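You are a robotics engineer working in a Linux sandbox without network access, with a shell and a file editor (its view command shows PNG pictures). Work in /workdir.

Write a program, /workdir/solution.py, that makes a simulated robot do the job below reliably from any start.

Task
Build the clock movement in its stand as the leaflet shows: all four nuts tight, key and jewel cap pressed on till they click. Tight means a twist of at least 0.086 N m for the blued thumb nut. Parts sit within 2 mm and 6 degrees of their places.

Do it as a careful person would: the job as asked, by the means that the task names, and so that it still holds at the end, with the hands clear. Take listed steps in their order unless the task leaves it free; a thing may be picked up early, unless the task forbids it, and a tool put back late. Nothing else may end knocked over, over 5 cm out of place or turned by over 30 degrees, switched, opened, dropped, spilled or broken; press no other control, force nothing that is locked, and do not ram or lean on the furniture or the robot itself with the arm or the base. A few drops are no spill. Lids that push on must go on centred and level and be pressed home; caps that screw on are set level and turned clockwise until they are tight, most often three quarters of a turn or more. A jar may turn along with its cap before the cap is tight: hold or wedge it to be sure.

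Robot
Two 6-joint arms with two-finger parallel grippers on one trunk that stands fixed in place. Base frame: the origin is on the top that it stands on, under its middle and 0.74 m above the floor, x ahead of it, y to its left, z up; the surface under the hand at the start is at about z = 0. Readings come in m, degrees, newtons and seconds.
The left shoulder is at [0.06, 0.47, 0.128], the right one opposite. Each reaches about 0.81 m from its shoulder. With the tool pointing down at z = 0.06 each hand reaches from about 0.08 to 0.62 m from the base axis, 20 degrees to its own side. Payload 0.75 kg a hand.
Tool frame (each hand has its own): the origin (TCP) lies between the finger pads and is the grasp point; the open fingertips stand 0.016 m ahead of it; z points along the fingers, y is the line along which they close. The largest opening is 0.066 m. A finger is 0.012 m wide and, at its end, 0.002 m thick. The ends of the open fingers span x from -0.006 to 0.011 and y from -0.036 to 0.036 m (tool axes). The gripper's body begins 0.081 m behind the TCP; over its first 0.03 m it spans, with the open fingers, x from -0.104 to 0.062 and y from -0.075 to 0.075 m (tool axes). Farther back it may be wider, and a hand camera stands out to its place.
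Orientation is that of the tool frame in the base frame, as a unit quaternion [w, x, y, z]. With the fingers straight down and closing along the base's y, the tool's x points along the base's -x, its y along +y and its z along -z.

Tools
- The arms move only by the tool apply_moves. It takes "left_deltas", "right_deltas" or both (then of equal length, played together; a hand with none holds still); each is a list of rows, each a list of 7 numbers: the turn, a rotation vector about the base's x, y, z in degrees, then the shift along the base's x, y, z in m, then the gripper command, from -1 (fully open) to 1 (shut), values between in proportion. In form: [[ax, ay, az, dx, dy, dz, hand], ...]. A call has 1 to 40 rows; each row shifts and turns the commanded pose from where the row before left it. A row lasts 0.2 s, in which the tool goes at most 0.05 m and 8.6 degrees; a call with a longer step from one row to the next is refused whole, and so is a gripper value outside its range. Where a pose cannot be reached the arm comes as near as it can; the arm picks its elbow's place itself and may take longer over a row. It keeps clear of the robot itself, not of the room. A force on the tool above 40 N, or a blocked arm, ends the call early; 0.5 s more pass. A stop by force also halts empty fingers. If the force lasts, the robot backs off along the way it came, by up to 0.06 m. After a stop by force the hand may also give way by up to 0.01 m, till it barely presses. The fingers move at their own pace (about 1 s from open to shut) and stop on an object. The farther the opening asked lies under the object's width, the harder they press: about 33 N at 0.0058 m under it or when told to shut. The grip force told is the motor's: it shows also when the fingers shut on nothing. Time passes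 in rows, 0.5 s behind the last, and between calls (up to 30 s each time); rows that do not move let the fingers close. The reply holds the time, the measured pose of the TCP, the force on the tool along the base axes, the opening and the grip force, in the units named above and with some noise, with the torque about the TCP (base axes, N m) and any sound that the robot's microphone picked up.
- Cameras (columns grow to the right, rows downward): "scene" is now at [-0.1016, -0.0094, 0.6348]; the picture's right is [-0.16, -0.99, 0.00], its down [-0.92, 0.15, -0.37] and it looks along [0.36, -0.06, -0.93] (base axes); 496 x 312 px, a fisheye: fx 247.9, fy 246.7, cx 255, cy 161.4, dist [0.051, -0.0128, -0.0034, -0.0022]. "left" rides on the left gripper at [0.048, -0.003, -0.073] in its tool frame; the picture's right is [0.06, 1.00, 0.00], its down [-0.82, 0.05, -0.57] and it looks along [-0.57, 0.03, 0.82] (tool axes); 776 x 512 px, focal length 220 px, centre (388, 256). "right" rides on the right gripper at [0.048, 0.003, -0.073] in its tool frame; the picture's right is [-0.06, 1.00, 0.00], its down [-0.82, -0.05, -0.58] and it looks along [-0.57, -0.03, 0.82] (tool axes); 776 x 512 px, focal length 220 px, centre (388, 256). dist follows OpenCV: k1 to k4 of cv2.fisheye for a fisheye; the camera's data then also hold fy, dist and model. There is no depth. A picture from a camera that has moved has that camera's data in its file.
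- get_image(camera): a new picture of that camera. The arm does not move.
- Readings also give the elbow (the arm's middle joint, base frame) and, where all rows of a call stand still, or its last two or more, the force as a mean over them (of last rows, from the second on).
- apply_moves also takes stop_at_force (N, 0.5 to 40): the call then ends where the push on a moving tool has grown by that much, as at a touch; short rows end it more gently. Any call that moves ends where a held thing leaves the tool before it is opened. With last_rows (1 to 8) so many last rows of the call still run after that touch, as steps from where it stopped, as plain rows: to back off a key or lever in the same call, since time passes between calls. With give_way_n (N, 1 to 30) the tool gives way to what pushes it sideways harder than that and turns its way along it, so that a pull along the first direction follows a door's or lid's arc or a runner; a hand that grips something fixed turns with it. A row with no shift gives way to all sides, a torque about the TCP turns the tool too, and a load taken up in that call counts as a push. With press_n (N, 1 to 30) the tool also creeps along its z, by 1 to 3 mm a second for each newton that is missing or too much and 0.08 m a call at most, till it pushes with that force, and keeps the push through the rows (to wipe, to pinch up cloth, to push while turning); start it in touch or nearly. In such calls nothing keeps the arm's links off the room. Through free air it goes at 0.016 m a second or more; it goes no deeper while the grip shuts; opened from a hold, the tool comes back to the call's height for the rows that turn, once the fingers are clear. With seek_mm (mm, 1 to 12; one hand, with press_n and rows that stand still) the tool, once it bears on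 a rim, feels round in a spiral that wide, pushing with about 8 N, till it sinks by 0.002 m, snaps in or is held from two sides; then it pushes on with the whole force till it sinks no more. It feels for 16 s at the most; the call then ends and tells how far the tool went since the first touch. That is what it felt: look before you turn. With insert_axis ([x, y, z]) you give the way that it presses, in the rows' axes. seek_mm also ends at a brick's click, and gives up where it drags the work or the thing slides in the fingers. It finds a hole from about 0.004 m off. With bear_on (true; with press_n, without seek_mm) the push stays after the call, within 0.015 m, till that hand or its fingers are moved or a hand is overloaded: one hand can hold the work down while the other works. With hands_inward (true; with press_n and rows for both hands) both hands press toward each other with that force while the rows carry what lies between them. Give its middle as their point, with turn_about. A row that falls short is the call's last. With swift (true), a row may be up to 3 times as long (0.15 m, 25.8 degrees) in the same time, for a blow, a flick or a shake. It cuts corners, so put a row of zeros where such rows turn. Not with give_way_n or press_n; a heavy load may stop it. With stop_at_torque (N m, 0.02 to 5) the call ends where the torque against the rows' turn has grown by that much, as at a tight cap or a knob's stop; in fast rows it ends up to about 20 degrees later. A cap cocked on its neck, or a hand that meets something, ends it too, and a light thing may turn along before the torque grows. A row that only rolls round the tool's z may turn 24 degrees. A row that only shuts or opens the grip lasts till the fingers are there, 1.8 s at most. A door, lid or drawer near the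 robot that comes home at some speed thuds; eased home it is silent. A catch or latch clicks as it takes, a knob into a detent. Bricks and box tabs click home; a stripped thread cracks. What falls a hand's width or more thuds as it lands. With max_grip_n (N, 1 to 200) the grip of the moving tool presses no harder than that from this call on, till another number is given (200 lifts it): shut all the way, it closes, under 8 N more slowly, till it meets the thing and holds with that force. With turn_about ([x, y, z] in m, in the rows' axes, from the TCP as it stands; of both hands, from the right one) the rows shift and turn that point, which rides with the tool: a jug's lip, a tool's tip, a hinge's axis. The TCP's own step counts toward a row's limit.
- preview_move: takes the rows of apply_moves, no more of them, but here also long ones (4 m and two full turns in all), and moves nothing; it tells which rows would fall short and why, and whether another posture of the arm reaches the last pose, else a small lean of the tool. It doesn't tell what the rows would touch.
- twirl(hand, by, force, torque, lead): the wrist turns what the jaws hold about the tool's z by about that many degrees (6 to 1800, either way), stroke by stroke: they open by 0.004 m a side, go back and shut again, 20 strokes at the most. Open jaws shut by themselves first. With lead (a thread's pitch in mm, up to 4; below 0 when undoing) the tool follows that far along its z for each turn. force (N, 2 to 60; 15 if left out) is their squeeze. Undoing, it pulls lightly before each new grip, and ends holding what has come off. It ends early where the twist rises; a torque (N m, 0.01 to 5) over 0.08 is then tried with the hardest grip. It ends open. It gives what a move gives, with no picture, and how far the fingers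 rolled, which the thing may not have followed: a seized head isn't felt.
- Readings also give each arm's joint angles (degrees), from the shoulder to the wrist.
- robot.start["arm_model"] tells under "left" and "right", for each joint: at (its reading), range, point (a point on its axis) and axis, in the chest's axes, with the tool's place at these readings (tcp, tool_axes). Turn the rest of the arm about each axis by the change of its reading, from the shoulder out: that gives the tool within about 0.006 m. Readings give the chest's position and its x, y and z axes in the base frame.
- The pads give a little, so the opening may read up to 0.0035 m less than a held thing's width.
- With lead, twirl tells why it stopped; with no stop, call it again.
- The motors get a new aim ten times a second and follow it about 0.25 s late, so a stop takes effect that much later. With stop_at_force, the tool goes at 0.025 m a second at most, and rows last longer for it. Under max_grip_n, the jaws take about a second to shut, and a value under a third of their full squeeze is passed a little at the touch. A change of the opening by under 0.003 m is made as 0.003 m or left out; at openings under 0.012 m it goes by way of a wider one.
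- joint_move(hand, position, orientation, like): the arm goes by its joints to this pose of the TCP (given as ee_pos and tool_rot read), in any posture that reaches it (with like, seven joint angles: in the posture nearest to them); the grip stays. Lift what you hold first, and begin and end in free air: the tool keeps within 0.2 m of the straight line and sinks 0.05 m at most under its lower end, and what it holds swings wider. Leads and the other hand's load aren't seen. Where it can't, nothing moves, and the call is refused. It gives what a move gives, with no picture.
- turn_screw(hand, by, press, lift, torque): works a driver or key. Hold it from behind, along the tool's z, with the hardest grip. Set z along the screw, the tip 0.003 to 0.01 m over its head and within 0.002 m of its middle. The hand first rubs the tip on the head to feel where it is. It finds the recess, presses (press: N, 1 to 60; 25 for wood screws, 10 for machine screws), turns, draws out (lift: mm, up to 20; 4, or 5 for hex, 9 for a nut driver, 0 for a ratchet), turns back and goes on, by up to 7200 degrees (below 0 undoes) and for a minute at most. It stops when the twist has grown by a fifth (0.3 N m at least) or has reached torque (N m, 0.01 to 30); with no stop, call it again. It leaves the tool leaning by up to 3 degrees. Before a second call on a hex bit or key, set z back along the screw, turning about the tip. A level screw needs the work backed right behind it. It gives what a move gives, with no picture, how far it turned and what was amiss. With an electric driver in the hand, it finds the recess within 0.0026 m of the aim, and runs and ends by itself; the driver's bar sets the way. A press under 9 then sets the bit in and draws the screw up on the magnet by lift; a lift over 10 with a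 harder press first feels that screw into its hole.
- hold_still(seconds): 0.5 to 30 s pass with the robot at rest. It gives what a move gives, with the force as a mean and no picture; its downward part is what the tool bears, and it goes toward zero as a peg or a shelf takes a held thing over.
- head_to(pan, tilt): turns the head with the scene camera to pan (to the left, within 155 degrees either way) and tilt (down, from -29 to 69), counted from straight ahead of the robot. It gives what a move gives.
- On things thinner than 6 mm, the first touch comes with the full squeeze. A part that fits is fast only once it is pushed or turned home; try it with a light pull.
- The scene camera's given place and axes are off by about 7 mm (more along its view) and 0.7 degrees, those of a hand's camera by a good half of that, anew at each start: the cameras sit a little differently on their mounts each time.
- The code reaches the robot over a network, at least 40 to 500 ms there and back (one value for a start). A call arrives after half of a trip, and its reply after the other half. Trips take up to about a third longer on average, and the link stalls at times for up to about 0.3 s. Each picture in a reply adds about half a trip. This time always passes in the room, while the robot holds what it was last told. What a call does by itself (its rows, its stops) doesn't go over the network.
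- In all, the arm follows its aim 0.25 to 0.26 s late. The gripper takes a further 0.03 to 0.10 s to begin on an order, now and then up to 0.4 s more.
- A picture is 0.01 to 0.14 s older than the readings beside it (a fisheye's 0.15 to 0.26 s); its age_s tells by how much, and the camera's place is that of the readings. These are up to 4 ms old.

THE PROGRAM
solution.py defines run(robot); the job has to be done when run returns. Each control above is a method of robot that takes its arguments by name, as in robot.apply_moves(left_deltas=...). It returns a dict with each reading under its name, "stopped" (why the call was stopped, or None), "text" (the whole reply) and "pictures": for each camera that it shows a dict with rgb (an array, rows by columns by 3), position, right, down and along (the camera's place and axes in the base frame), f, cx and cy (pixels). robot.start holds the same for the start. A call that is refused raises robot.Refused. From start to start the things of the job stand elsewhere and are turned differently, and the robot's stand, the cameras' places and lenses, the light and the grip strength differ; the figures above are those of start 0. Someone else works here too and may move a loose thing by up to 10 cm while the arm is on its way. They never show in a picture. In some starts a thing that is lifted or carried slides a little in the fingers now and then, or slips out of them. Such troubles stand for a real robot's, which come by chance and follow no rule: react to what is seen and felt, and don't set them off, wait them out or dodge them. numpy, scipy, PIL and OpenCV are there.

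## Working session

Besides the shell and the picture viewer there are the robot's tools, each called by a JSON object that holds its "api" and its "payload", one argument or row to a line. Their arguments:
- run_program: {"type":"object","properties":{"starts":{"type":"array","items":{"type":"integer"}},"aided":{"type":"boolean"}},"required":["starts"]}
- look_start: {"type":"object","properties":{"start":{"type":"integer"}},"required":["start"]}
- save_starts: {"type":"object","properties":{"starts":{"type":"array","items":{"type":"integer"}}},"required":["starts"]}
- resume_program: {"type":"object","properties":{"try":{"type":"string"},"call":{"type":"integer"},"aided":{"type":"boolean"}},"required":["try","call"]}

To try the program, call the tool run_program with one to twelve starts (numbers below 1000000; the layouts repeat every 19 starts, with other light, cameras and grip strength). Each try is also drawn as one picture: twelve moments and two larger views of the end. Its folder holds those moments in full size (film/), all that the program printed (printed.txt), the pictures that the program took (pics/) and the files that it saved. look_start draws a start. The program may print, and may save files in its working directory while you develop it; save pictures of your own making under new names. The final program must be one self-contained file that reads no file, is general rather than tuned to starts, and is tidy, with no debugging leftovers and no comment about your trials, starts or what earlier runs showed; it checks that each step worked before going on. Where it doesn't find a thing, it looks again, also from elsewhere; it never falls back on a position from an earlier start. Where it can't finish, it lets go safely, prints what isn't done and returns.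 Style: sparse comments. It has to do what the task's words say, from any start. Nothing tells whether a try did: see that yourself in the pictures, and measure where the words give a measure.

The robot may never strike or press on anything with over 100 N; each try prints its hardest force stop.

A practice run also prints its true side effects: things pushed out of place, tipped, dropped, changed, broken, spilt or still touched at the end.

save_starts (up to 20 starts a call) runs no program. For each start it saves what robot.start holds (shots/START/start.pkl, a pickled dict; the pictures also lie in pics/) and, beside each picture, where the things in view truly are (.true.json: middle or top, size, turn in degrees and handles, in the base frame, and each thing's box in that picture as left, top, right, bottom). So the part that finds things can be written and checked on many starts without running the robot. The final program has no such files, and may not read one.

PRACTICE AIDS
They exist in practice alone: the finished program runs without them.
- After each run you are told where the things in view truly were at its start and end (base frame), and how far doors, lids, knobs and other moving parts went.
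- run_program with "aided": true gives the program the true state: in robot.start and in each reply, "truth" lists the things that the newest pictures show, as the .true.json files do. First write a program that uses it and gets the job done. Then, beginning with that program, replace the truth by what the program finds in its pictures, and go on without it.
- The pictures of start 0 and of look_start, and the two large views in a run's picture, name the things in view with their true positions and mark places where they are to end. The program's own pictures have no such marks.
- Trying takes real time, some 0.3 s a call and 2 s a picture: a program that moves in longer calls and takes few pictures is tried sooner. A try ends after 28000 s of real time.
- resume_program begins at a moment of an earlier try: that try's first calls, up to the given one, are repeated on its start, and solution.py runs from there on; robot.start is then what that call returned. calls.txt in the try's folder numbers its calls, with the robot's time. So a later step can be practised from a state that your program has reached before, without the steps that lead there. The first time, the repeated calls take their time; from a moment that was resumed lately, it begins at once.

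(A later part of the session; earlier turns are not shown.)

View /workdir/v/a.png

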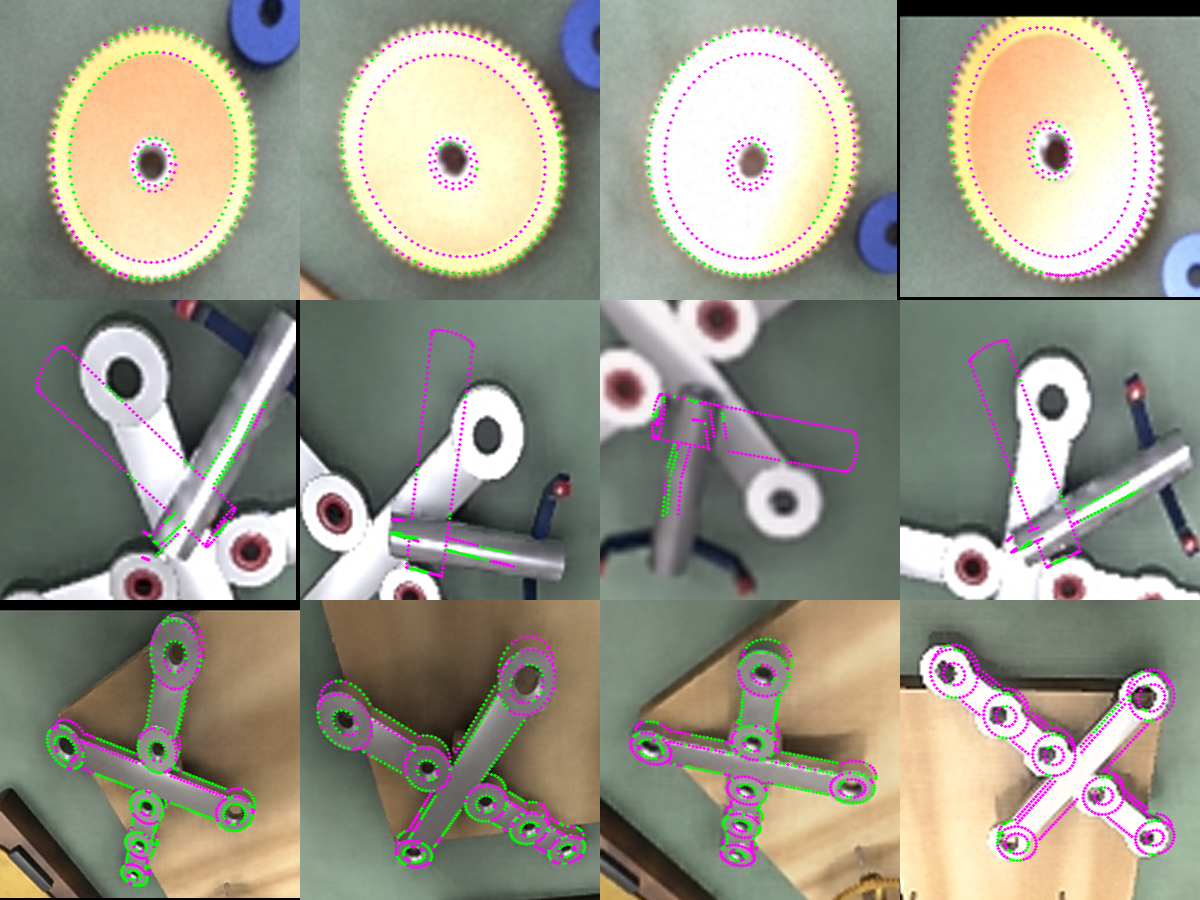

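```bash
cd /workdir; wc -l src/*.py; ls; ls runs 2>/dev/null | tail -5; cat dev/edit.py; cat dev/build.py
```

```text
   104 src/a_geom.py
   297 src/b_vision.py
   190 src/c_arm.py
   164 src/d_shapes.py
   129 src/e_calib.py
   195 src/f_plan.py
   173 src/g_map.py
   166 src/g_recog.py
   180 src/h_bench.py
    81 src/i_scout.py
   407 src/j_hand.py
   297 src/k_job.py
  2383 total
dev
pics
runs
shots
show.py
solution.py
src
start0
v
035_start10
035_start13
035_start16
035_start5
035_start8
def edit(f,*pairs):
    f='/workdir/src/'+f;s=open(f).read()
    for a,b in pairs:
        if isinstance(a,tuple):
            i=s.index(a[0]);j=s.index(a[1],i) if a[1] else len(s);s=s[:i]+b+s[j:]
        else:
            assert s.count(a)==1,(f,a,s.count(a));s=s.replace(a,b)
    open(f,'w').write(s)
import glob,sys,ast,re
src='\n\n'.join(open(f).read() for f in sorted(glob.glob('/workdir/src/*.py')))
mode=sys.argv[1]
if mode=='final':
    lines=src.split('\n');drop=set()
    for n in ast.walk(ast.parse(src)):
        if isinstance(n,ast.Expr) and isinstance(n.value,ast.Call) and getattr(n.value.func,'id','')=='note': drop|=set(range(n.lineno-1,n.end_lineno))
        if isinstance(n,ast.FunctionDef) and n.name=='note': drop|=set(range(n.lineno-1,n.end_lineno+2))
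    src='\n'.join(l for i,l in enumerate(lines) if i not in drop)
else:
    h=open('/workdir/dev/harness.py').read()
    src+=h.replace('    #EXTRA\n',open(f'/workdir/dev/{mode}.py').read() if mode!='dev' else '')
compile(src,'solution.py','exec');open('/workdir/solution.py','w').write(src);print(mode,src.count('\n'),'lines')
```

```bash
cd /workdir; cat src/j_hand.py
```

```text
NUT_PITCH = 0.7
PINCH = TIP - [0, 0, 2.5]
PALLETS = np.array([-12.0, 0.0, 29.8])
PECKS = [(0, 0), (0, 0), (0.9, 0), (-0.9, 0), (0, 0.9), (0, -0.9), (1.6, 0), (-1.6, 0)]


def note(*words):
    print(*words)


class Hold:
    """A part in the fingers and its pose in the tool's frame."""

    def __init__(self, plan, part):
        self.plan, self.arm, self.part, self.kind = plan, plan.arm, part, part.kind
        held = inverse(self.arm.tool) @ part.pose
        # Shutting fingers square the part and bring it to their middle.
        axes = swing(held[:3, :3] @ plan.grasp.tool[:3, 1], (0, 1, 0)) @ held[:3, :3]
        self.pose = self.settled = pose(axes, apply(held, plan.grasp.point) * [1, 0, 1] - axes @ plan.grasp.point)
        self.score = 1.0

    @property
    def where(self):
        return self.arm.tool @ self.pose

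    @property
    def firm(self):
        return self.arm.width > self.plan.grasp.width - 4.5

    @property
    def grasp(self):
        """The grasp as it has turned out."""
        actual = copy.copy(self.plan.grasp)
        actual.tool = inverse(self.pose)
        return actual

    def check(self):
        if not self.firm:
            self.part.pose = self.where
            raise Mishap(f"the {self.kind.name} is not in the fingers")

    def slides(self):
        """The likeliest slides for each shift across the line of sight, along which the camera tells little."""
        across, down = np.cross((0, 1, 0), unit(PINCH - self.arm.lens[:3, 3])), self.arm.tool[2, :3] * [-1, 0, -1]
        way = across + 2.5 * down * (down @ across)
        return np.array([way * shift / (way @ across) + (0, y, 0) for shift in np.arange(-12, 13) * 0.4 for y in (-0.6, 0, 0.6)])

    def follow(self, view):
        """Measures the part's pose in the fingers anew; it may have swivelled, spun or slid."""
        self.check()
        near, shape, slides = view.altered(self.arm.lens, view.blocked), self.kind.shape, self.slides()

        def refined(where, turns, shifts):
            carry = lever(PINCH - where[:3, 3])
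            return fit(shape, [near], where, carry.T @ spread(turns, shifts) @ carry, reaches=(3, 2.5, 2, 1.5, 1.5))

        turned = [pose(rot_y(lean), PINCH - rot_y(lean) @ PINCH) @ self.settled for lean in range(-42, 43, 3)]
        if self.kind in (ANCHOR, KEY):
            turned += [self.settled @ pose(rot_z(spin)) for spin in range(-90, 91, 8)]
        scores = np.array([scan(shape, [near], where, slides) for where in turned])
        in_place = scores[:, np.linalg.norm(slides, axis=1) < 0.9].max(1)
        tries = [(0, refined(self.settled, (0.7, 1, 1.5), 0.35))]
        tries += [(0.045, refined(turned[k], (1, 5, 4), 0.35)) for k in np.argsort(-in_place)[:3]]
        for k in {*np.argsort(-scores.max(1))[:4], 14}:
            slide = slides[scores[k].argmax()]
            tries.append((0.06 + 0.01 * norm(slide), refined(shifted(turned[k], slide), (2, 3, 3), 0.5)))
        usual = tries[0][1].seen + 1e-3
        doubt, found = max(tries, key=lambda pair: (pair[1].score - 0.3) * min(pair[1].seen / usual, 1.1) - pair[0])
        note('   follow', round(doubt, 3), round(found.score, 2), gap(found.pose, self.pose)[:3].round(1), (apply(found.pose @ inverse(self.pose), PINCH) - PINCH).round(1), np.round([f.score for _, f in tries], 2))
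        self.pose, self.score = found.pose, found.score
        if doubt:
            self.settled = found.pose

    def tool_for(self, where):
        """The tool's pose that puts the part there; a round part may be spun."""
        planned = where @ pose(rot_z(self.plan.spin))
        if self.kind.period:
            return planned @ inverse(self.pose)
        axes = (planned @ self.plan.grasp.tool @ self.pose)[:3, :3]
        return pose(swing(axes[:, 2], where[:3, 2]) @ axes, where[:3, 3]) @ inverse(self.pose)


class Descent:
    """Lowers a hand in small steps and tells from the motors' effort when it bears on something."""

    def __init__(self, arm):
        self.arm, self.free = arm, []

    @property
    def load(self):
        return self.arm.force[2] - np.median(self.free[-4:]) if self.free else 0.0

    def step(self, miss, down, gain=0.55, clear=False):
        step, before = np.r_[miss[:5] * gain, -down], self.arm.read[2, 3]
        n = int(max(abs(down) / 2, norm(step[3:]) / 8, norm(step[:3]) / 4)) + 1
        self.arm.rows([step / n] * n + [STILL])
        if clear and before - self.arm.read[2, 3] > 0.7:
            self.free.append(self.arm.force[2])

    def reach(self, target, aside=0.8, above=0.6, tries=12):
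        """Comes down on a pose from a little above it."""
        for attempt in range(tries):
            miss, play = gap(target, self.arm.tool), max(1, attempt / 6)
            height, centred = -miss[5], norm(miss[3:5]) < aside * play and norm(miss[:3]) < 1.2 * play
            if centred and height < above or self.load > 8:
                break
            down = 0 if height < above or height < 4 and norm(miss[3:5]) > 2 else min(0.6 * height + 0.4, 6)
            self.step(miss, down, clear=height > 3)
        return gap(target, self.arm.tool)

    def ease(self):
        if self.load > 3:
            self.step(STILL, -min(self.load, 10))


class Hands(Scout):
    """Taking parts, putting them on their pins, tightening and pressing."""

    hold = arm = None

    def seat_pose(self, seat, plate=None):
        return (self.plate if plate is None else plate) @ pose(None, seat[:3])

    def sight(self, part, views, reach):
        """Finds a loose part again near where it was."""
        shape, offsets = part.kind.shape, lattice(reach, 0.8)
        start = shifted(part.pose, offsets[scan(shape, views, part.pose, offsets).argmax()])
        prior = spread((0.3, 0.3, 4), (10, 10, 1)) if part.tilt < 3 else spread(3, (10, 10, 2))
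        found = fit(shape, views, start, prior)
        note('   sight', round(found.score, 2), gap(found.pose, part.pose).round(1))
        if found.score < min(0.42, part.merit - 0.08):
            raise Mishap(f"the {part.kind.name} is not where it was")
        part.pose = found.pose
        if len(views) > 1 and part.kind in FLIP_MARGINS and abs(part.tilt - 90) > 70:
            flipped = overturned(part, views)
            note('   flipped', round(flipped.score, 2))
            if flipped.score > found.score + FLIP_MARGINS[part.kind] * np.sign(90 - part.tilt):
                part.pose = flipped.pose
                raise Surprise(f"the {part.kind.name} lies the other way up")

    def take_hold(self, part, plan, seat=None):
        """Closes the fingers on a loose part, or on one that is on this seat's pin."""
        arm, grasp = plan.arm, plan.grasp
        part.pose = part.squared()
        clear = max(part.cloud()[:, 2].max(), PLATE_TOP + seat[3] if seat else 0) - apply(part.pose, grasp.point)[2]
        self.park(self.other(arm))
        arm.grip, views = -1.0, []
        if not self.travel(arm, shifted(part.pose @ grasp.tool, UP * (clear + 40))):
            raise Mishap(f"the {part.kind.name} was not reached")
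        for reach in (14, 2):
            views.append(self.look(arm))
            if seat:
                part.pose = self.locate_plate(views[-1]) @ inverse(self.plate) @ plan.source
            else:
                self.sight(part, views, reach)
            if reach > 2:
                arm.line(shifted(part.pose @ grasp.tool, UP * (clear + 10)), speed=8)
        target = part.pose @ grasp.tool
        arm.set_opening(plan.opening)
        descent = Descent(arm)
        descent.reach(shifted(target, UP * (clear + 2)), 1.5, 3)
        miss = descent.reach(target)
        for _ in range(2):
            if miss[5] > (1 if part.kind is ANCHOR else 2.7):
                arm.lift(8)
                miss = descent.reach(target, tries=20)
        note('   reach', miss.round(1), round(descent.load, 1))
        descent.ease()
        if norm(miss[3:5]) > 3 or miss[5] < -3:
            raise Mishap(f"the fingers did not get down beside the {part.kind.name}")
        arm.set_opening(0)
        self.hold = Hold(plan, part)
        self.hold.check()
        return self.hold

    def pick(self, part, plan):
        hold = self.take_hold(part, plan)
        self.parts.remove(part)
        hold.arm.lift(50)
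        hold.follow(self.look(hold.arm))
        return hold

    def set_down(self, hold, where):
        arm = hold.arm
        self.hover(hold, hold.tool_for(shifted(where, UP * 45)))
        hold.follow(self.look(arm))
        descent = Descent(arm)
        for height in (20, 4):
            descent.reach(hold.tool_for(shifted(where, UP * height)), 1.5, 1.5)
        self.lower(hold, shifted(where, UP * -4), descent, 3)
        self.let_go(hold)
        if hold.part.tilt < 8:
            self.parts.append(hold.part)
        else:
            self.search([hold.kind], hold.part.middle)

    def locate_plate(self, view):
        plate = self.learn_from(view)
        if plate is None:
            raise Mishap("the plate was not seen")
        return plate

    def aim(self, hold):
        """Measures the held part and, if it shows, the plate in one picture."""
        view = self.look(hold.arm)
        hold.follow(view)
        return self.learn_from(view.without(apply(hold.where, hold.kind.cloud)))

    def hover(self, hold, tool):
        hang = apply(tool, TIP)[2] - apply(tool @ hold.pose, hold.kind.cloud)[:, 2].min()
        if not self.travel(hold.arm, tool, CARRY, 26 + max(hang, 0), 28):
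            hold.check()
            raise Mishap("the way was not free")

    def thread(self, hold, seat):
        """Pecks at the pin's top until the part has gone over it; returns the seat as it is seen from here."""
        arm, rise, plate = hold.arm, seat[3] - seat[2], None
        over = hold.tool_for(shifted(self.seat_pose(seat), UP * (rise + 22)))
        self.calibration.commit(0.7)
        if hold.plan.blind:
            for tool in standoffs(arm, over):
                if plate is None:
                    self.hover(hold, tool)
                    plate = self.aim(hold)
            if plate is None:
                raise Mishap("the plate was not seen")
            arm.go(shifted(over, UP * 15), over, speed=12)
        else:
            self.hover(hold, over)
        for offset in PECKS:
            descent = Descent(arm)
            for height in (8, 3):
                seen = self.aim(hold)
                plate = plate if seen is None or hold.plan.blind else seen
                if plate is None:
                    raise Mishap("the plate was not seen")
                goal = shifted(self.seat_pose(seat, plate), rot_z(heading(arm.tool[:3, 0])) @ [*offset, 0])
                miss = descent.reach(hold.tool_for(goal @ pose(None, UP * (rise + height))), 1.0, 1.5)
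            if norm(miss[3:5]) > 5 or hold.score < 0.25:
                raise Mishap(f"the {hold.kind.name} cannot be aimed at its pin")
            for play in np.linspace(0.8, 1.6, 24):
                hold.check()
                depth = rise - (inverse(goal) @ hold.where)[2, 3]
                miss = gap(hold.tool_for(goal @ pose(None, UP * (rise - depth))), arm.tool)
                note('   peck', round(depth, 1), miss.round(1), round(descent.load, 1))
                if depth > hold.kind.entry:
                    return goal, descent
                if descent.load > 7:
                    break
                descent.step(miss, 1.6 * (norm(miss[3:5]) < play or depth > 0.5), 0.5, depth < -2)
            arm.lift(depth + 12, 15)
        raise Mishap(f"the {hold.kind.name} did not go on its pin")

    def lower(self, hold, goal, descent, stride=7):
        """Lowers the part till it bears; returns how far it still stands above its seat."""
        heights = [np.inf, (inverse(goal) @ hold.where)[2, 3]]
        for _ in range(20):
            note('   lower', (inverse(goal) @ hold.where)[:3, 3].round(1), round(descent.load, 1), hold.arm.force)
            if descent.load > (7 if heights[-2] - heights[-1] < 0.8 else 15) or heights[-1] < 0.3:
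                break
            descent.step(STILL, np.clip(heights[-1], 2, stride))
            heights.append((inverse(goal) @ hold.where)[2, 3])
        descent.ease()
        return heights[-1]

    def put_on(self, hold, seat):
        for _ in range(3):
            goal, descent = self.thread(hold, seat)
            # The key must not snap on before its turn has been checked.
            height = self.lower(hold, shifted(goal, UP * 2.5 * (hold.kind is KEY)), descent)
            hold.check()
            if height < 6.5:
                return self.let_go(hold)
            hold.arm.lift(seat[3] - seat[2] - height + 15, 10)
        raise Mishap(f"the {hold.kind.name} does not go down its pin")

    def let_go(self, hold):
        arm = hold.arm
        hold.part.pose, self.hold = hold.where, None
        arm.set_opening(hold.plan.release)
        back = shifted(arm.tool, UP * 10 - 18 * arm.tool[:3, 2])
        arm.go(shifted(arm.tool, UP * 10), back, arm.raised(back, back[2, 3] + 22), speed=7, within=15)
        arm.set_opening(66)

    def inspect(self, arm, kind, seat, highest=17):
        """The part on its pin as (height above its seat, turn) from where the hand is, or None if it is not seen there."""
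        view, others = self.look(arm), assembly(step for step in self.done if step != (kind, seat))
        goal, fits = self.seat_pose(seat, self.locate_plate(view)), []
        for height in np.arange(0, min(seat[3] - seat[2], highest), 2.0):
            shape = kind.shape.joined(others, -np.array(seat[:3]) - UP * height)
            spins = range(0, kind.period, 6) if kind in (ANCHOR, KEY) else [0]
            starts = [goal @ pose(rot_z(spin), UP * height) for spin in spins]
            for start in sorted(starts, key=lambda where: -scan(shape, [view], where, np.zeros((1, 3)))[0])[:2]:
                fits.append(fit(shape, [view], start, spread((1, 1, 6), (0.3, 0.3, 1.5)), reaches=(2.5, 2, 1.5, 1.5)))
        scores = [found.score * min(1, found.seen / 0.25) for found in fits]
        found = fits[np.argmax(scores)]
        miss = gap(inverse(goal) @ found.pose, np.eye(4))
        note('   inspect', round(found.score, 2), round(found.seen, 2), miss.round(1), np.round(sorted(f.score for f in fits)[::-1][:12:2], 2))
        if max(scores) < 0.34 or miss[5] < -2 and kind is not NUT:
            return None
        return miss[5], wrap(miss[2], kind.period) if kind.period else 0.0

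    def approach(self, seat, point, headings):
        """Brings the best placed hand upright over a point of a seat; returns the arm, its axes and the seat as it sees it."""
        tools = [self.seat_pose(seat) @ pose(hand_axes(yaw), point) for yaw in headings]
        options = [(strain(arm, tool), arm, tool) for arm in self.arms for tool in tools]
        _, arm, tool = min((option for option in options if option[0] is not None), key=lambda option: option[0], default=[None] * 3)
        if arm is None:
            raise Unfinished("the movement is out of reach")
        self.park(self.other(arm))
        arm.grip, self.arm = -1.0, arm
        self.travel(arm, arm.raised(tool, tool[2, 3] + 35))
        self.calibration.commit(0.7)
        return arm, tool[:3, :3], self.seat_pose(seat, self.locate_plate(self.look(arm)))

    def square_anchor(self):
        """Shuts the fingers gently on the pallets until the anchor lies in the line of the wheels; returns its turn."""
        seat, aside, askew = ANCHOR.seats[0], 0.0, 0.0
        for attempt in range(5):
            arm, axes, goal = self.approach(seat, PALLETS + UP * 20, (0, 180))
            _, askew = self.inspect(arm, ANCHOR, seat, 1) or (0, askew)
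            if abs(askew) < 2.5 + 0.4 * attempt or attempt == 4:
                return askew
            aside -= 0.7 * np.radians(askew) * PALLETS[0] * (attempt > 0)
            tool = pose(axes, apply(goal, PALLETS + (0, np.clip(aside, -2, 2), 0)) - axes @ TIP)
            arm.set_opening(44)
            descent = Descent(arm)
            descent.reach(shifted(tool, UP * 14), 1.5, 3)
            miss = descent.reach(tool, 0.4, tries=20)
            arm.set_opening(29.5)
            note('   square', round(askew, 1), round(aside, 2), miss.round(1), gap(tool, arm.tool).round(1), arm.width)
            arm.set_opening(44)
            arm.lift(40)

    def tighten(self, seat, height):
        """Runs a nut down stroke by stroke; True once the twist has risen."""
        arm, axes, goal = self.approach(seat, UP * (height + 21), range(0, 360, 10))
        arm.set_opening(30)
        descent = Descent(arm)
        descent.reach(pose(axes, apply(goal, UP * (height + 37))), 1.5, 3)
        arm.true_axis(np.array([140, 0, -140]) * arm.side)
        upright = pose(swing(arm.tool[:3, 2], -goal[:3, 2]) @ arm.tool[:3, :3], apply(goal, UP * (height + 23)))
        descent.reach(upright)
        twists = [0.0]
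        for _ in range(16):
            point = apply(goal, UP * (max(height, 0) + 21))
            turned = self.stroke(arm, point, 70 if height > 1.6 else 20)
            height -= turned / 360 * NUT_PITCH
            twists.append(self.twist(arm, point) if turned < 280 else 0.0)
            done = twists[-1] > 0.17 or min(twists[-2:]) > 0.125
            if done or height < -2.5:
                break
        arm.centre(point, 1.5, 3)
        arm.lift(45)
        arm.set_opening(66)
        return done

    def stroke(self, arm, point, step):
        """Turns a nut clockwise until the wrist's range ends or the nut holds back, and rolls back open."""
        arm.centre(point)
        arm.centre(point, 1.5, 2.5)
        arm.set_opening(0)
        turned, width = 0, arm.width
        while turned < 280:
            before = arm.tool[:3, 3]
            free = arm.roll(step, stop_at_torque=0.12)
            walked = norm((arm.tool[:3, 3] - before)[:2])
            if not free or arm.torque[2] > 0.13 or arm.width < width - 1.2 or walked > 1.6 + step / 70:
                break
            turned += step
        note('   stroke', turned, (arm.tool[:3, 3] - point).round(1), arm.width, arm.torque[2], arm.stopped)
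        arm.set_opening(30)
        arm.centre(point, 1.5, 3)
        arm.roll(-140 - arm.side * arm.q[5])
        return turned

    def twist(self, arm, point):
        """Turns on slowly with the hardest grip and tells how hard the nut resists, in N m."""
        arm.centre(point, 0.5)
        arm.set_opening(0)
        twists, width = [0.0], arm.width
        for _ in range(14):
            arm.rows([np.r_[arm.axis * 3, 0, 0, 0]] + [STILL] * 3)
            twists.append(arm.torque[2])
            if np.mean(twists[-2:]) > 0.18 or arm.width < width - 1.4:
                break
        note('   twists', np.array(twists), arm.width, width)
        arm.set_opening(30)
        return max(np.convolve(twists, [0.5, 0.5]))

    def press(self, kind, seat, height):
        """Presses a part with the shut fingertips until it clicks."""
        crown = UP * (height + kind.crown)
        arm, axes, goal = self.approach(seat, crown + UP * TIP[2], (90, 270) if kind.period else kind.headings)
        arm.set_opening(0)
        tool = pose(axes, apply(goal, crown) - axes @ TIP)
        descent = Descent(arm)
        descent.reach(shifted(tool, UP * 14), 1.5, 3)
        descent.reach(shifted(tool, UP * 1), 0.6)
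        for _ in range(16):
            descent.step(gap(tool, arm.tool), 4, 0.3)
            heard = self.clicked
            note('   press', gap(arm.tool, tool).round(1), round(descent.load, 1), arm.force, heard, arm.stopped)
            if heard or arm.stopped or arm.force[2] > 32:
                break
        arm.lift(45)
        arm.set_opening(66)
```

```bash
cd /workdir; cat src/k_job.py
```

```text
SQUAT, AWKWARD = 21, 6.0


class Job(Hands):
    """The assembly, step by step, with a check after each."""

    def __init__(self, robot):
        super().__init__(robot)
        self.todo = [(kind, seat) for kind in ORDER for seat in kind.seats]
        self.surveys, self.failed, self.flaws = 0, [], []
        self.arm, self.part = self.arms[0], None

    def build(self):
        self.find_all(self.calibrate())
        while self.todo:
            kind, seat = self.todo[0]
            if kind is BALANCE:
                with contextlib.suppress(Mishap):
                    if abs(self.square_anchor()) > 6:
                        self.flaws.append("the pallet anchor is askew")
            self.install(kind, seat)
            self.done.append(self.todo.pop(0))
            self.works, self.built = np.vstack([self.works, kind.cloud + seat[:3]]), assembly(self.done)

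    def find_all(self, views=(), bar=FAIR):
        self.survey([kind for kind, _ in self.todo], self.surveys, views, bar)
        self.surveys += 1

    def install(self, kind, seat):
        self.failed, self.sounds = [], ""
        placed, lost, upset = False, None, False
        for _ in range(14):
            try:
                if upset:
                    placed, lost = self.recover(kind, seat, placed)
                    upset = False
                if not placed:
                    self.ensure_known(kind, lost)
                    lost = None
                    placed = self.bring(kind, seat)
                if placed and self.secure(kind, seat):
                    return
            except Mishap as mishap:
                print(f"Trying again: {mishap}.")
                upset = not isinstance(mishap, Surprise)
        raise Unfinished(f"the {kind.name} could not be fitted")

    def ensure_known(self, kind, lost):
        """Looks for a lost part where it was last, and for a missing one all over the bench."""
        if lost is not None:
            self.search([kind], lost)
        for bar in (FAIR, FAIR - 0.05, FAIR - 0.1):
            if any(part.kind is kind for part in self.parts):
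                return
            self.find_all(bar=bar)
        if not any(part.kind is kind for part in self.parts):
            raise Unfinished(f"the {kind.name} was not found")

    def bring(self, kind, seat):
        """Puts a part on its pin and returns True, or only moves it to where it is better to get at."""
        part, plan, direct = self.choose(kind, seat)
        if plan is None:
            self.drag(part)
            return False
        note(kind.name, 'at', part.middle.round(), 'tilt', round(part.tilt), plan.arm.name, plan.grasp.yaw, plan.grasp.pitch, 'cost', round(plan.cost, 1), 'direct' if direct else ('RELAY', plan.goal[:3, 3].round(), round(angle_between(plan.goal[:3, 2], UP))))
        self.part, self.arm = part, plan.arm
        self.failed.append((plan.arm, plan.grasp.pitch))
        hold = self.pick(part, plan)
        if joints_for(plan.arm.side, hold.tool_for(plan.goal)) is None:
            raise Mishap(f"the {kind.name} has turned in the fingers")
        if direct:
            self.put_on(hold, seat)
            return True
        self.set_down(hold, plan.goal)
        self.failed.pop()
        return False

    def options(self, part, room, pitches=PITCHES):
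        cloud = part.cloud()
        foot = cloud[cloud[:, 2].argmin()]
        sunk = UP * np.clip(self.layout.level(foot + lattice(4, 4)).min() - foot[2], 0, 5)
        source = Site(shifted(part.squared(), sunk), room, 60, cloud + sunk, part.kind is ANCHOR and part.tilt < 10)
        grips = part.kind.grips + UNDERSIDE_GRIPS.get(part.kind, []) * (pitches is UNDERHAND)
        return [(arm, grasp, (take[0] + 3 * self.failed.count((arm, grasp.pitch)), *take[1:]))
                for arm, grasp, take in takes(self.arms, part.kind, source, grips, pitches)]

    def seat_site(self, kind, seat, room):
        return Site(shifted(self.seat_pose(seat), UP * 2 * bool(kind.crown)), room, 70)

    def direct(self, part, seat, room):
        """The best plan straight to the seat; a squat part is only brought there with the hand near upright."""
        pitches = [pitch for pitch in PITCHES if -40 < pitch < 50 or part.kind.height > SQUAT]
        found = plans(self.options(part, room, pitches), self.seat_site(part.kind, seat, room), part.kind.spins)
        return [plan for plan in found if plan.sees_plate(seat[3] - seat[2] + 22)][:1]

    def choose(self, kind, seat):
        """The part and plan for this seat; the plan may lead to a stop on the way."""
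        parts = sorted((part for part in self.parts if part.kind is kind), key=lambda part: part.tilt)
        for ground in (self.ground, self.layout.bare()):
            rooms = {part: Room(self.heights(part, ground)) for part in parts}
            ways = [(plan.cost, part, plan, True) for part in parts for plan in self.direct(part, seat, rooms[part])]
            for part, room in rooms.items():
                if all(cost > AWKWARD for cost, *_ in ways):
                    options = self.options(part, room) + self.options(part, room, UNDERHAND)
                    ways += [(cost + 2, part, plan, False) for cost, plan in self.relays(part, seat, options, room)]
                    ways = ways or [(99, part, plan, False) for plan in self.rightings(part, options, room)]
            if ways:
                return min(ways, key=lambda way: way[0])[1:]
        return parts[0], None, False

    def drag(self, part):
        """Draws a part that cannot be gripped toward the open mat with the shut fingertips."""
        cloud, room = part.cloud(), Room(self.heights(part, self.layout.bare()))
        crown = cloud[np.argmax(cloud[:, 2] - np.hypot(*(cloud - part.middle)[:, :2].T))]
        tools = [pose(axes, crown - axes @ TIP) for axes in itertools.starmap(hand_axes, itertools.product(range(0, 360, 30), PITCHES))]
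        costs = [(strain(arm, tool, 50), room.crowding(tool, 0, 0), 4 * tool[2, 2], arm, tool) for arm in self.arms for tool in tools]
        costs, spots = [cost for cost in costs if None not in cost[:2]], self.free_spots(part, part.middle)
        if not costs or not spots:
            raise Unfinished(f"the {part.kind.name} cannot be got at")
        *_, arm, tool = min(costs, key=lambda cost: sum(cost[:3]))
        note('drag', part.kind.name, crown.round(), round(part.tilt), '->', spots[0], arm.name, tool[:3, 2].round(1))
        self.part, self.arm = part, arm
        self.park(self.other(arm))
        arm.grip = 1.0
        self.travel(arm, shifted(tool, UP * 50))
        descent = Descent(arm)
        for height in (15, 3, -3):
            descent.reach(shifted(tool, UP * height), 1.2, 1.5)
        arm.line(shifted(arm.tool, 35 * unit((spots[0] - crown) * [1, 1, 0])), speed=4)
        arm.lift(55)
        arm.set_opening(66)
        self.parts.remove(part)
        self.search([part.kind], part.middle)

    def free_spots(self, part, near):
        """Places on the bare mat with room for a part and the fingers, the handiest first."""
        room = cv2.distanceTransform(np.uint8(self.heights(part) < 1), cv2.DIST_L2, 5)
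        spots = lattice(330, 20) + [self.plate[0, 3] - 40, self.plate[1, 3] / 2, 0]
        spots = spots[spots[:, 0] > 90]
        space = room[cells(spots)] - part.kind.radius
        cost = np.linalg.norm((spots - near)[:, :2], axis=1) + 8 * np.maximum(55 - space, 0)
        chosen = []
        for spot in spots[np.argsort(cost)][space[np.argsort(cost)] > 18]:
            if all(norm(spot - other) > 50 for other in chosen):
                chosen.append(spot)
        return chosen[:8]

    def stops(self, kind, options, spot, room):
        """The best plan for each attitude in which a part can be left lying on a spot."""
        for way in [np.eye(3)] + resting_ways(kind)[:int(kind.height > SQUAT)]:
            tilt = angle_between(way[:, 2], UP)
            for yaw in range(0, 360, 30) if kind.period or tilt > 5 else [0]:
                where = laid(kind, rot_z(yaw) @ way, spot, 0)
                for plan in plans(options, Site(where, room, 60), kind.spins if kind.period or tilt < 5 else (0, 180))[:1]:
                    plan.cost += tilt / 20
                    yield plan

    def relays(self, part, seat, options, room):
        """Plans that leave the part on a spot from which it can go to its seat, with the cost of both legs."""
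        found = []
        for spot in self.free_spots(part, np.array([self.plate[0, 3] - 60, 0, 0])) if options else []:
            for first in sorted(self.stops(part.kind, options, spot, room), key=lambda plan: plan.cost)[:12]:
                found += [(first.cost + second.cost, first) for second in self.direct(Part(part.kind, first.goal), seat, room)]
            if len(found) > 5:
                break
        return found

    def rightings(self, part, options, room):
        spots = self.free_spots(part, np.array([self.plate[0, 3] - 60, part.middle[1] / 2, 0]))[:4]
        return next(filter(None, (righting_plans(options, part.kind, room, spot) for spot in spots)), [])[:1]

    def examine(self, kind, seat):
        """Like inspect, from other sides too if need be."""
        state = self.inspect(self.arm, kind, seat)
        for swivel in (0, 50, -50):
            if state is None:
                state = self.inspect(self.face_plate(self.seat_pose(seat)[:3, 3], swivel), kind, seat)
        return state

    def face_plate(self, point, swivel):
        above = self.headroom()
        for arm in sorted(self.arms, key=lambda arm: arm.side * point[1]):
            tool = self.viewpoint(arm, point, 150, swivel, above)
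            if tool is not None:
                self.park(self.other(arm))
                self.travel(arm, tool)
                self.arm = arm
                break
        return self.arm

    def secure(self, kind, seat):
        """Checks the part on its pin and does what it still needs; True once it is home."""
        tight = False
        if kind is KEY:
            self.approach(seat, UP * 40, kind.headings)
        for _ in range(7):
            state = self.examine(kind, seat)
            if state is None:
                raise Mishap(f"the {kind.name} is not on its pin")
            height, askew = state
            if kind is NUT:
                if tight and height < 2.2:
                    return True
                tight = self.tighten(seat, height)
            elif kind is ANCHOR and height < 1.5:
                self.square_anchor()
                return True
            elif kind.crown and self.clicked and height < 2:
                if abs(askew) > 6:
                    self.flaws.append(f"the {kind.name} is askew")
                return True
            elif abs(askew) > 3 or height > 1.8 and not kind.crown:
                self.adjust(kind, seat, height, askew)
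            elif kind.crown:
                self.press(kind, seat, height)
            else:
                return True
        if height > 3:
            raise Unfinished(f"the {kind.name} does not go home")
        self.flaws.append(f"a {kind.name} may not be home")
        return True

    def adjust(self, kind, seat, height, askew):
        """Takes hold of a part on its pin again, turns it true and works it down."""
        part, room = Part(kind, self.seat_pose(seat) @ pose(rot_z(askew), UP * height)), Room(self.heights())
        found = plans(self.options(part, room), self.seat_site(kind, seat, room), [0])
        if not found:
            raise Unfinished(f"the {kind.name} cannot be set right")
        plan = found[0]
        plan.source, self.arm = part.squared(), plan.arm
        hold = self.take_hold(part, plan, seat)
        arm, descent, turned = plan.arm, Descent(plan.arm), plan.arm.tool
        pivot, stuck = part.pose[:3, 3], height > 1.8 and not kind.crown
        for angle in (5, -5, -askew) if stuck else (-askew,):
            turned_to = pose(rot_z(angle), pivot - rot_z(angle) @ pivot) @ turned
            for _ in range(3):
                descent.step(gap(turned_to, arm.tool), 0.6 * height * (stuck and arm.force[2] < 15), 0.8)
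        note('   adjust', round(height, 1), round(askew, 1), gap(arm.tool, turned).round(1))
        self.let_go(hold)

    def recover(self, kind, seat, placed):
        """Frees the hand and takes stock: whether the part is on its pin, and else where it was lost."""
        arm, hold, part = self.arm, self.hold, self.part
        if hold and hold.firm and not placed:
            arm.lift(40)
            self.put_aside(hold)
            lost = None
        else:
            self.hold = None
            arm.set_opening(min(arm.width + 14, 66))
            arm.lift(55)
            arm.set_opening(66)
            lost = part.middle
            if part in self.parts:
                self.parts.remove(part)
        if lost is None or inside_stand(self.plate, lost, 40):
            self.calibration.commit(3)
            if self.learn_from(self.look(self.face_plate(self.plate[:3, 3], 0))) is None:
                self.calibration.commit(40)
                self.find_plate(self.arm, [self.plate])
                self.calibration.commit()
            if lost is not None and self.examine(kind, seat):
                return True, None
        return False, lost

    def put_aside(self, hold):
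        room, options = Room(self.heights()), [(hold.arm, hold.grasp, (0, 0))]
        for spot in self.free_spots(hold.part, hold.arm.tool[:3, 3]):
            found = list(self.stops(hold.kind, options, spot, room)) or righting_plans(options, hold.kind, room, spot)
            if found:
                hold.plan = min(found, key=lambda plan: plan.cost)
                return self.set_down(hold, hold.plan.goal)
        raise Unfinished("there is no free place")

    def withdraw(self):
        """Leaves nothing in the fingers and takes the hands away."""
        if self.hold and self.hold.firm:
            with contextlib.suppress(Mishap, Unfinished):
                self.put_aside(self.hold)
        for arm in self.arms:
            arm.set_opening(min(arm.width + 14, 66))
            self.park(arm)


def inside_stand(plate, point, margin):
    return (np.abs(apply(inverse(plate), point)[:2]) < np.array([88, 50]) + margin).all()


def run(robot):
    job = Job(robot)
    try:
        job.build()
        print(f"The movement is built, but {' and '.join(job.flaws)}." if job.flaws else "The movement is built.")
    except (Unfinished, Mishap, robot.Refused, ValueError, cv2.error) as problem:
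        print(f"Stopped: {problem}. Not done: {', '.join(kind.name for kind, _ in job.todo)}.")
        note(__import__('traceback').format_exc())
    job.withdraw()
```

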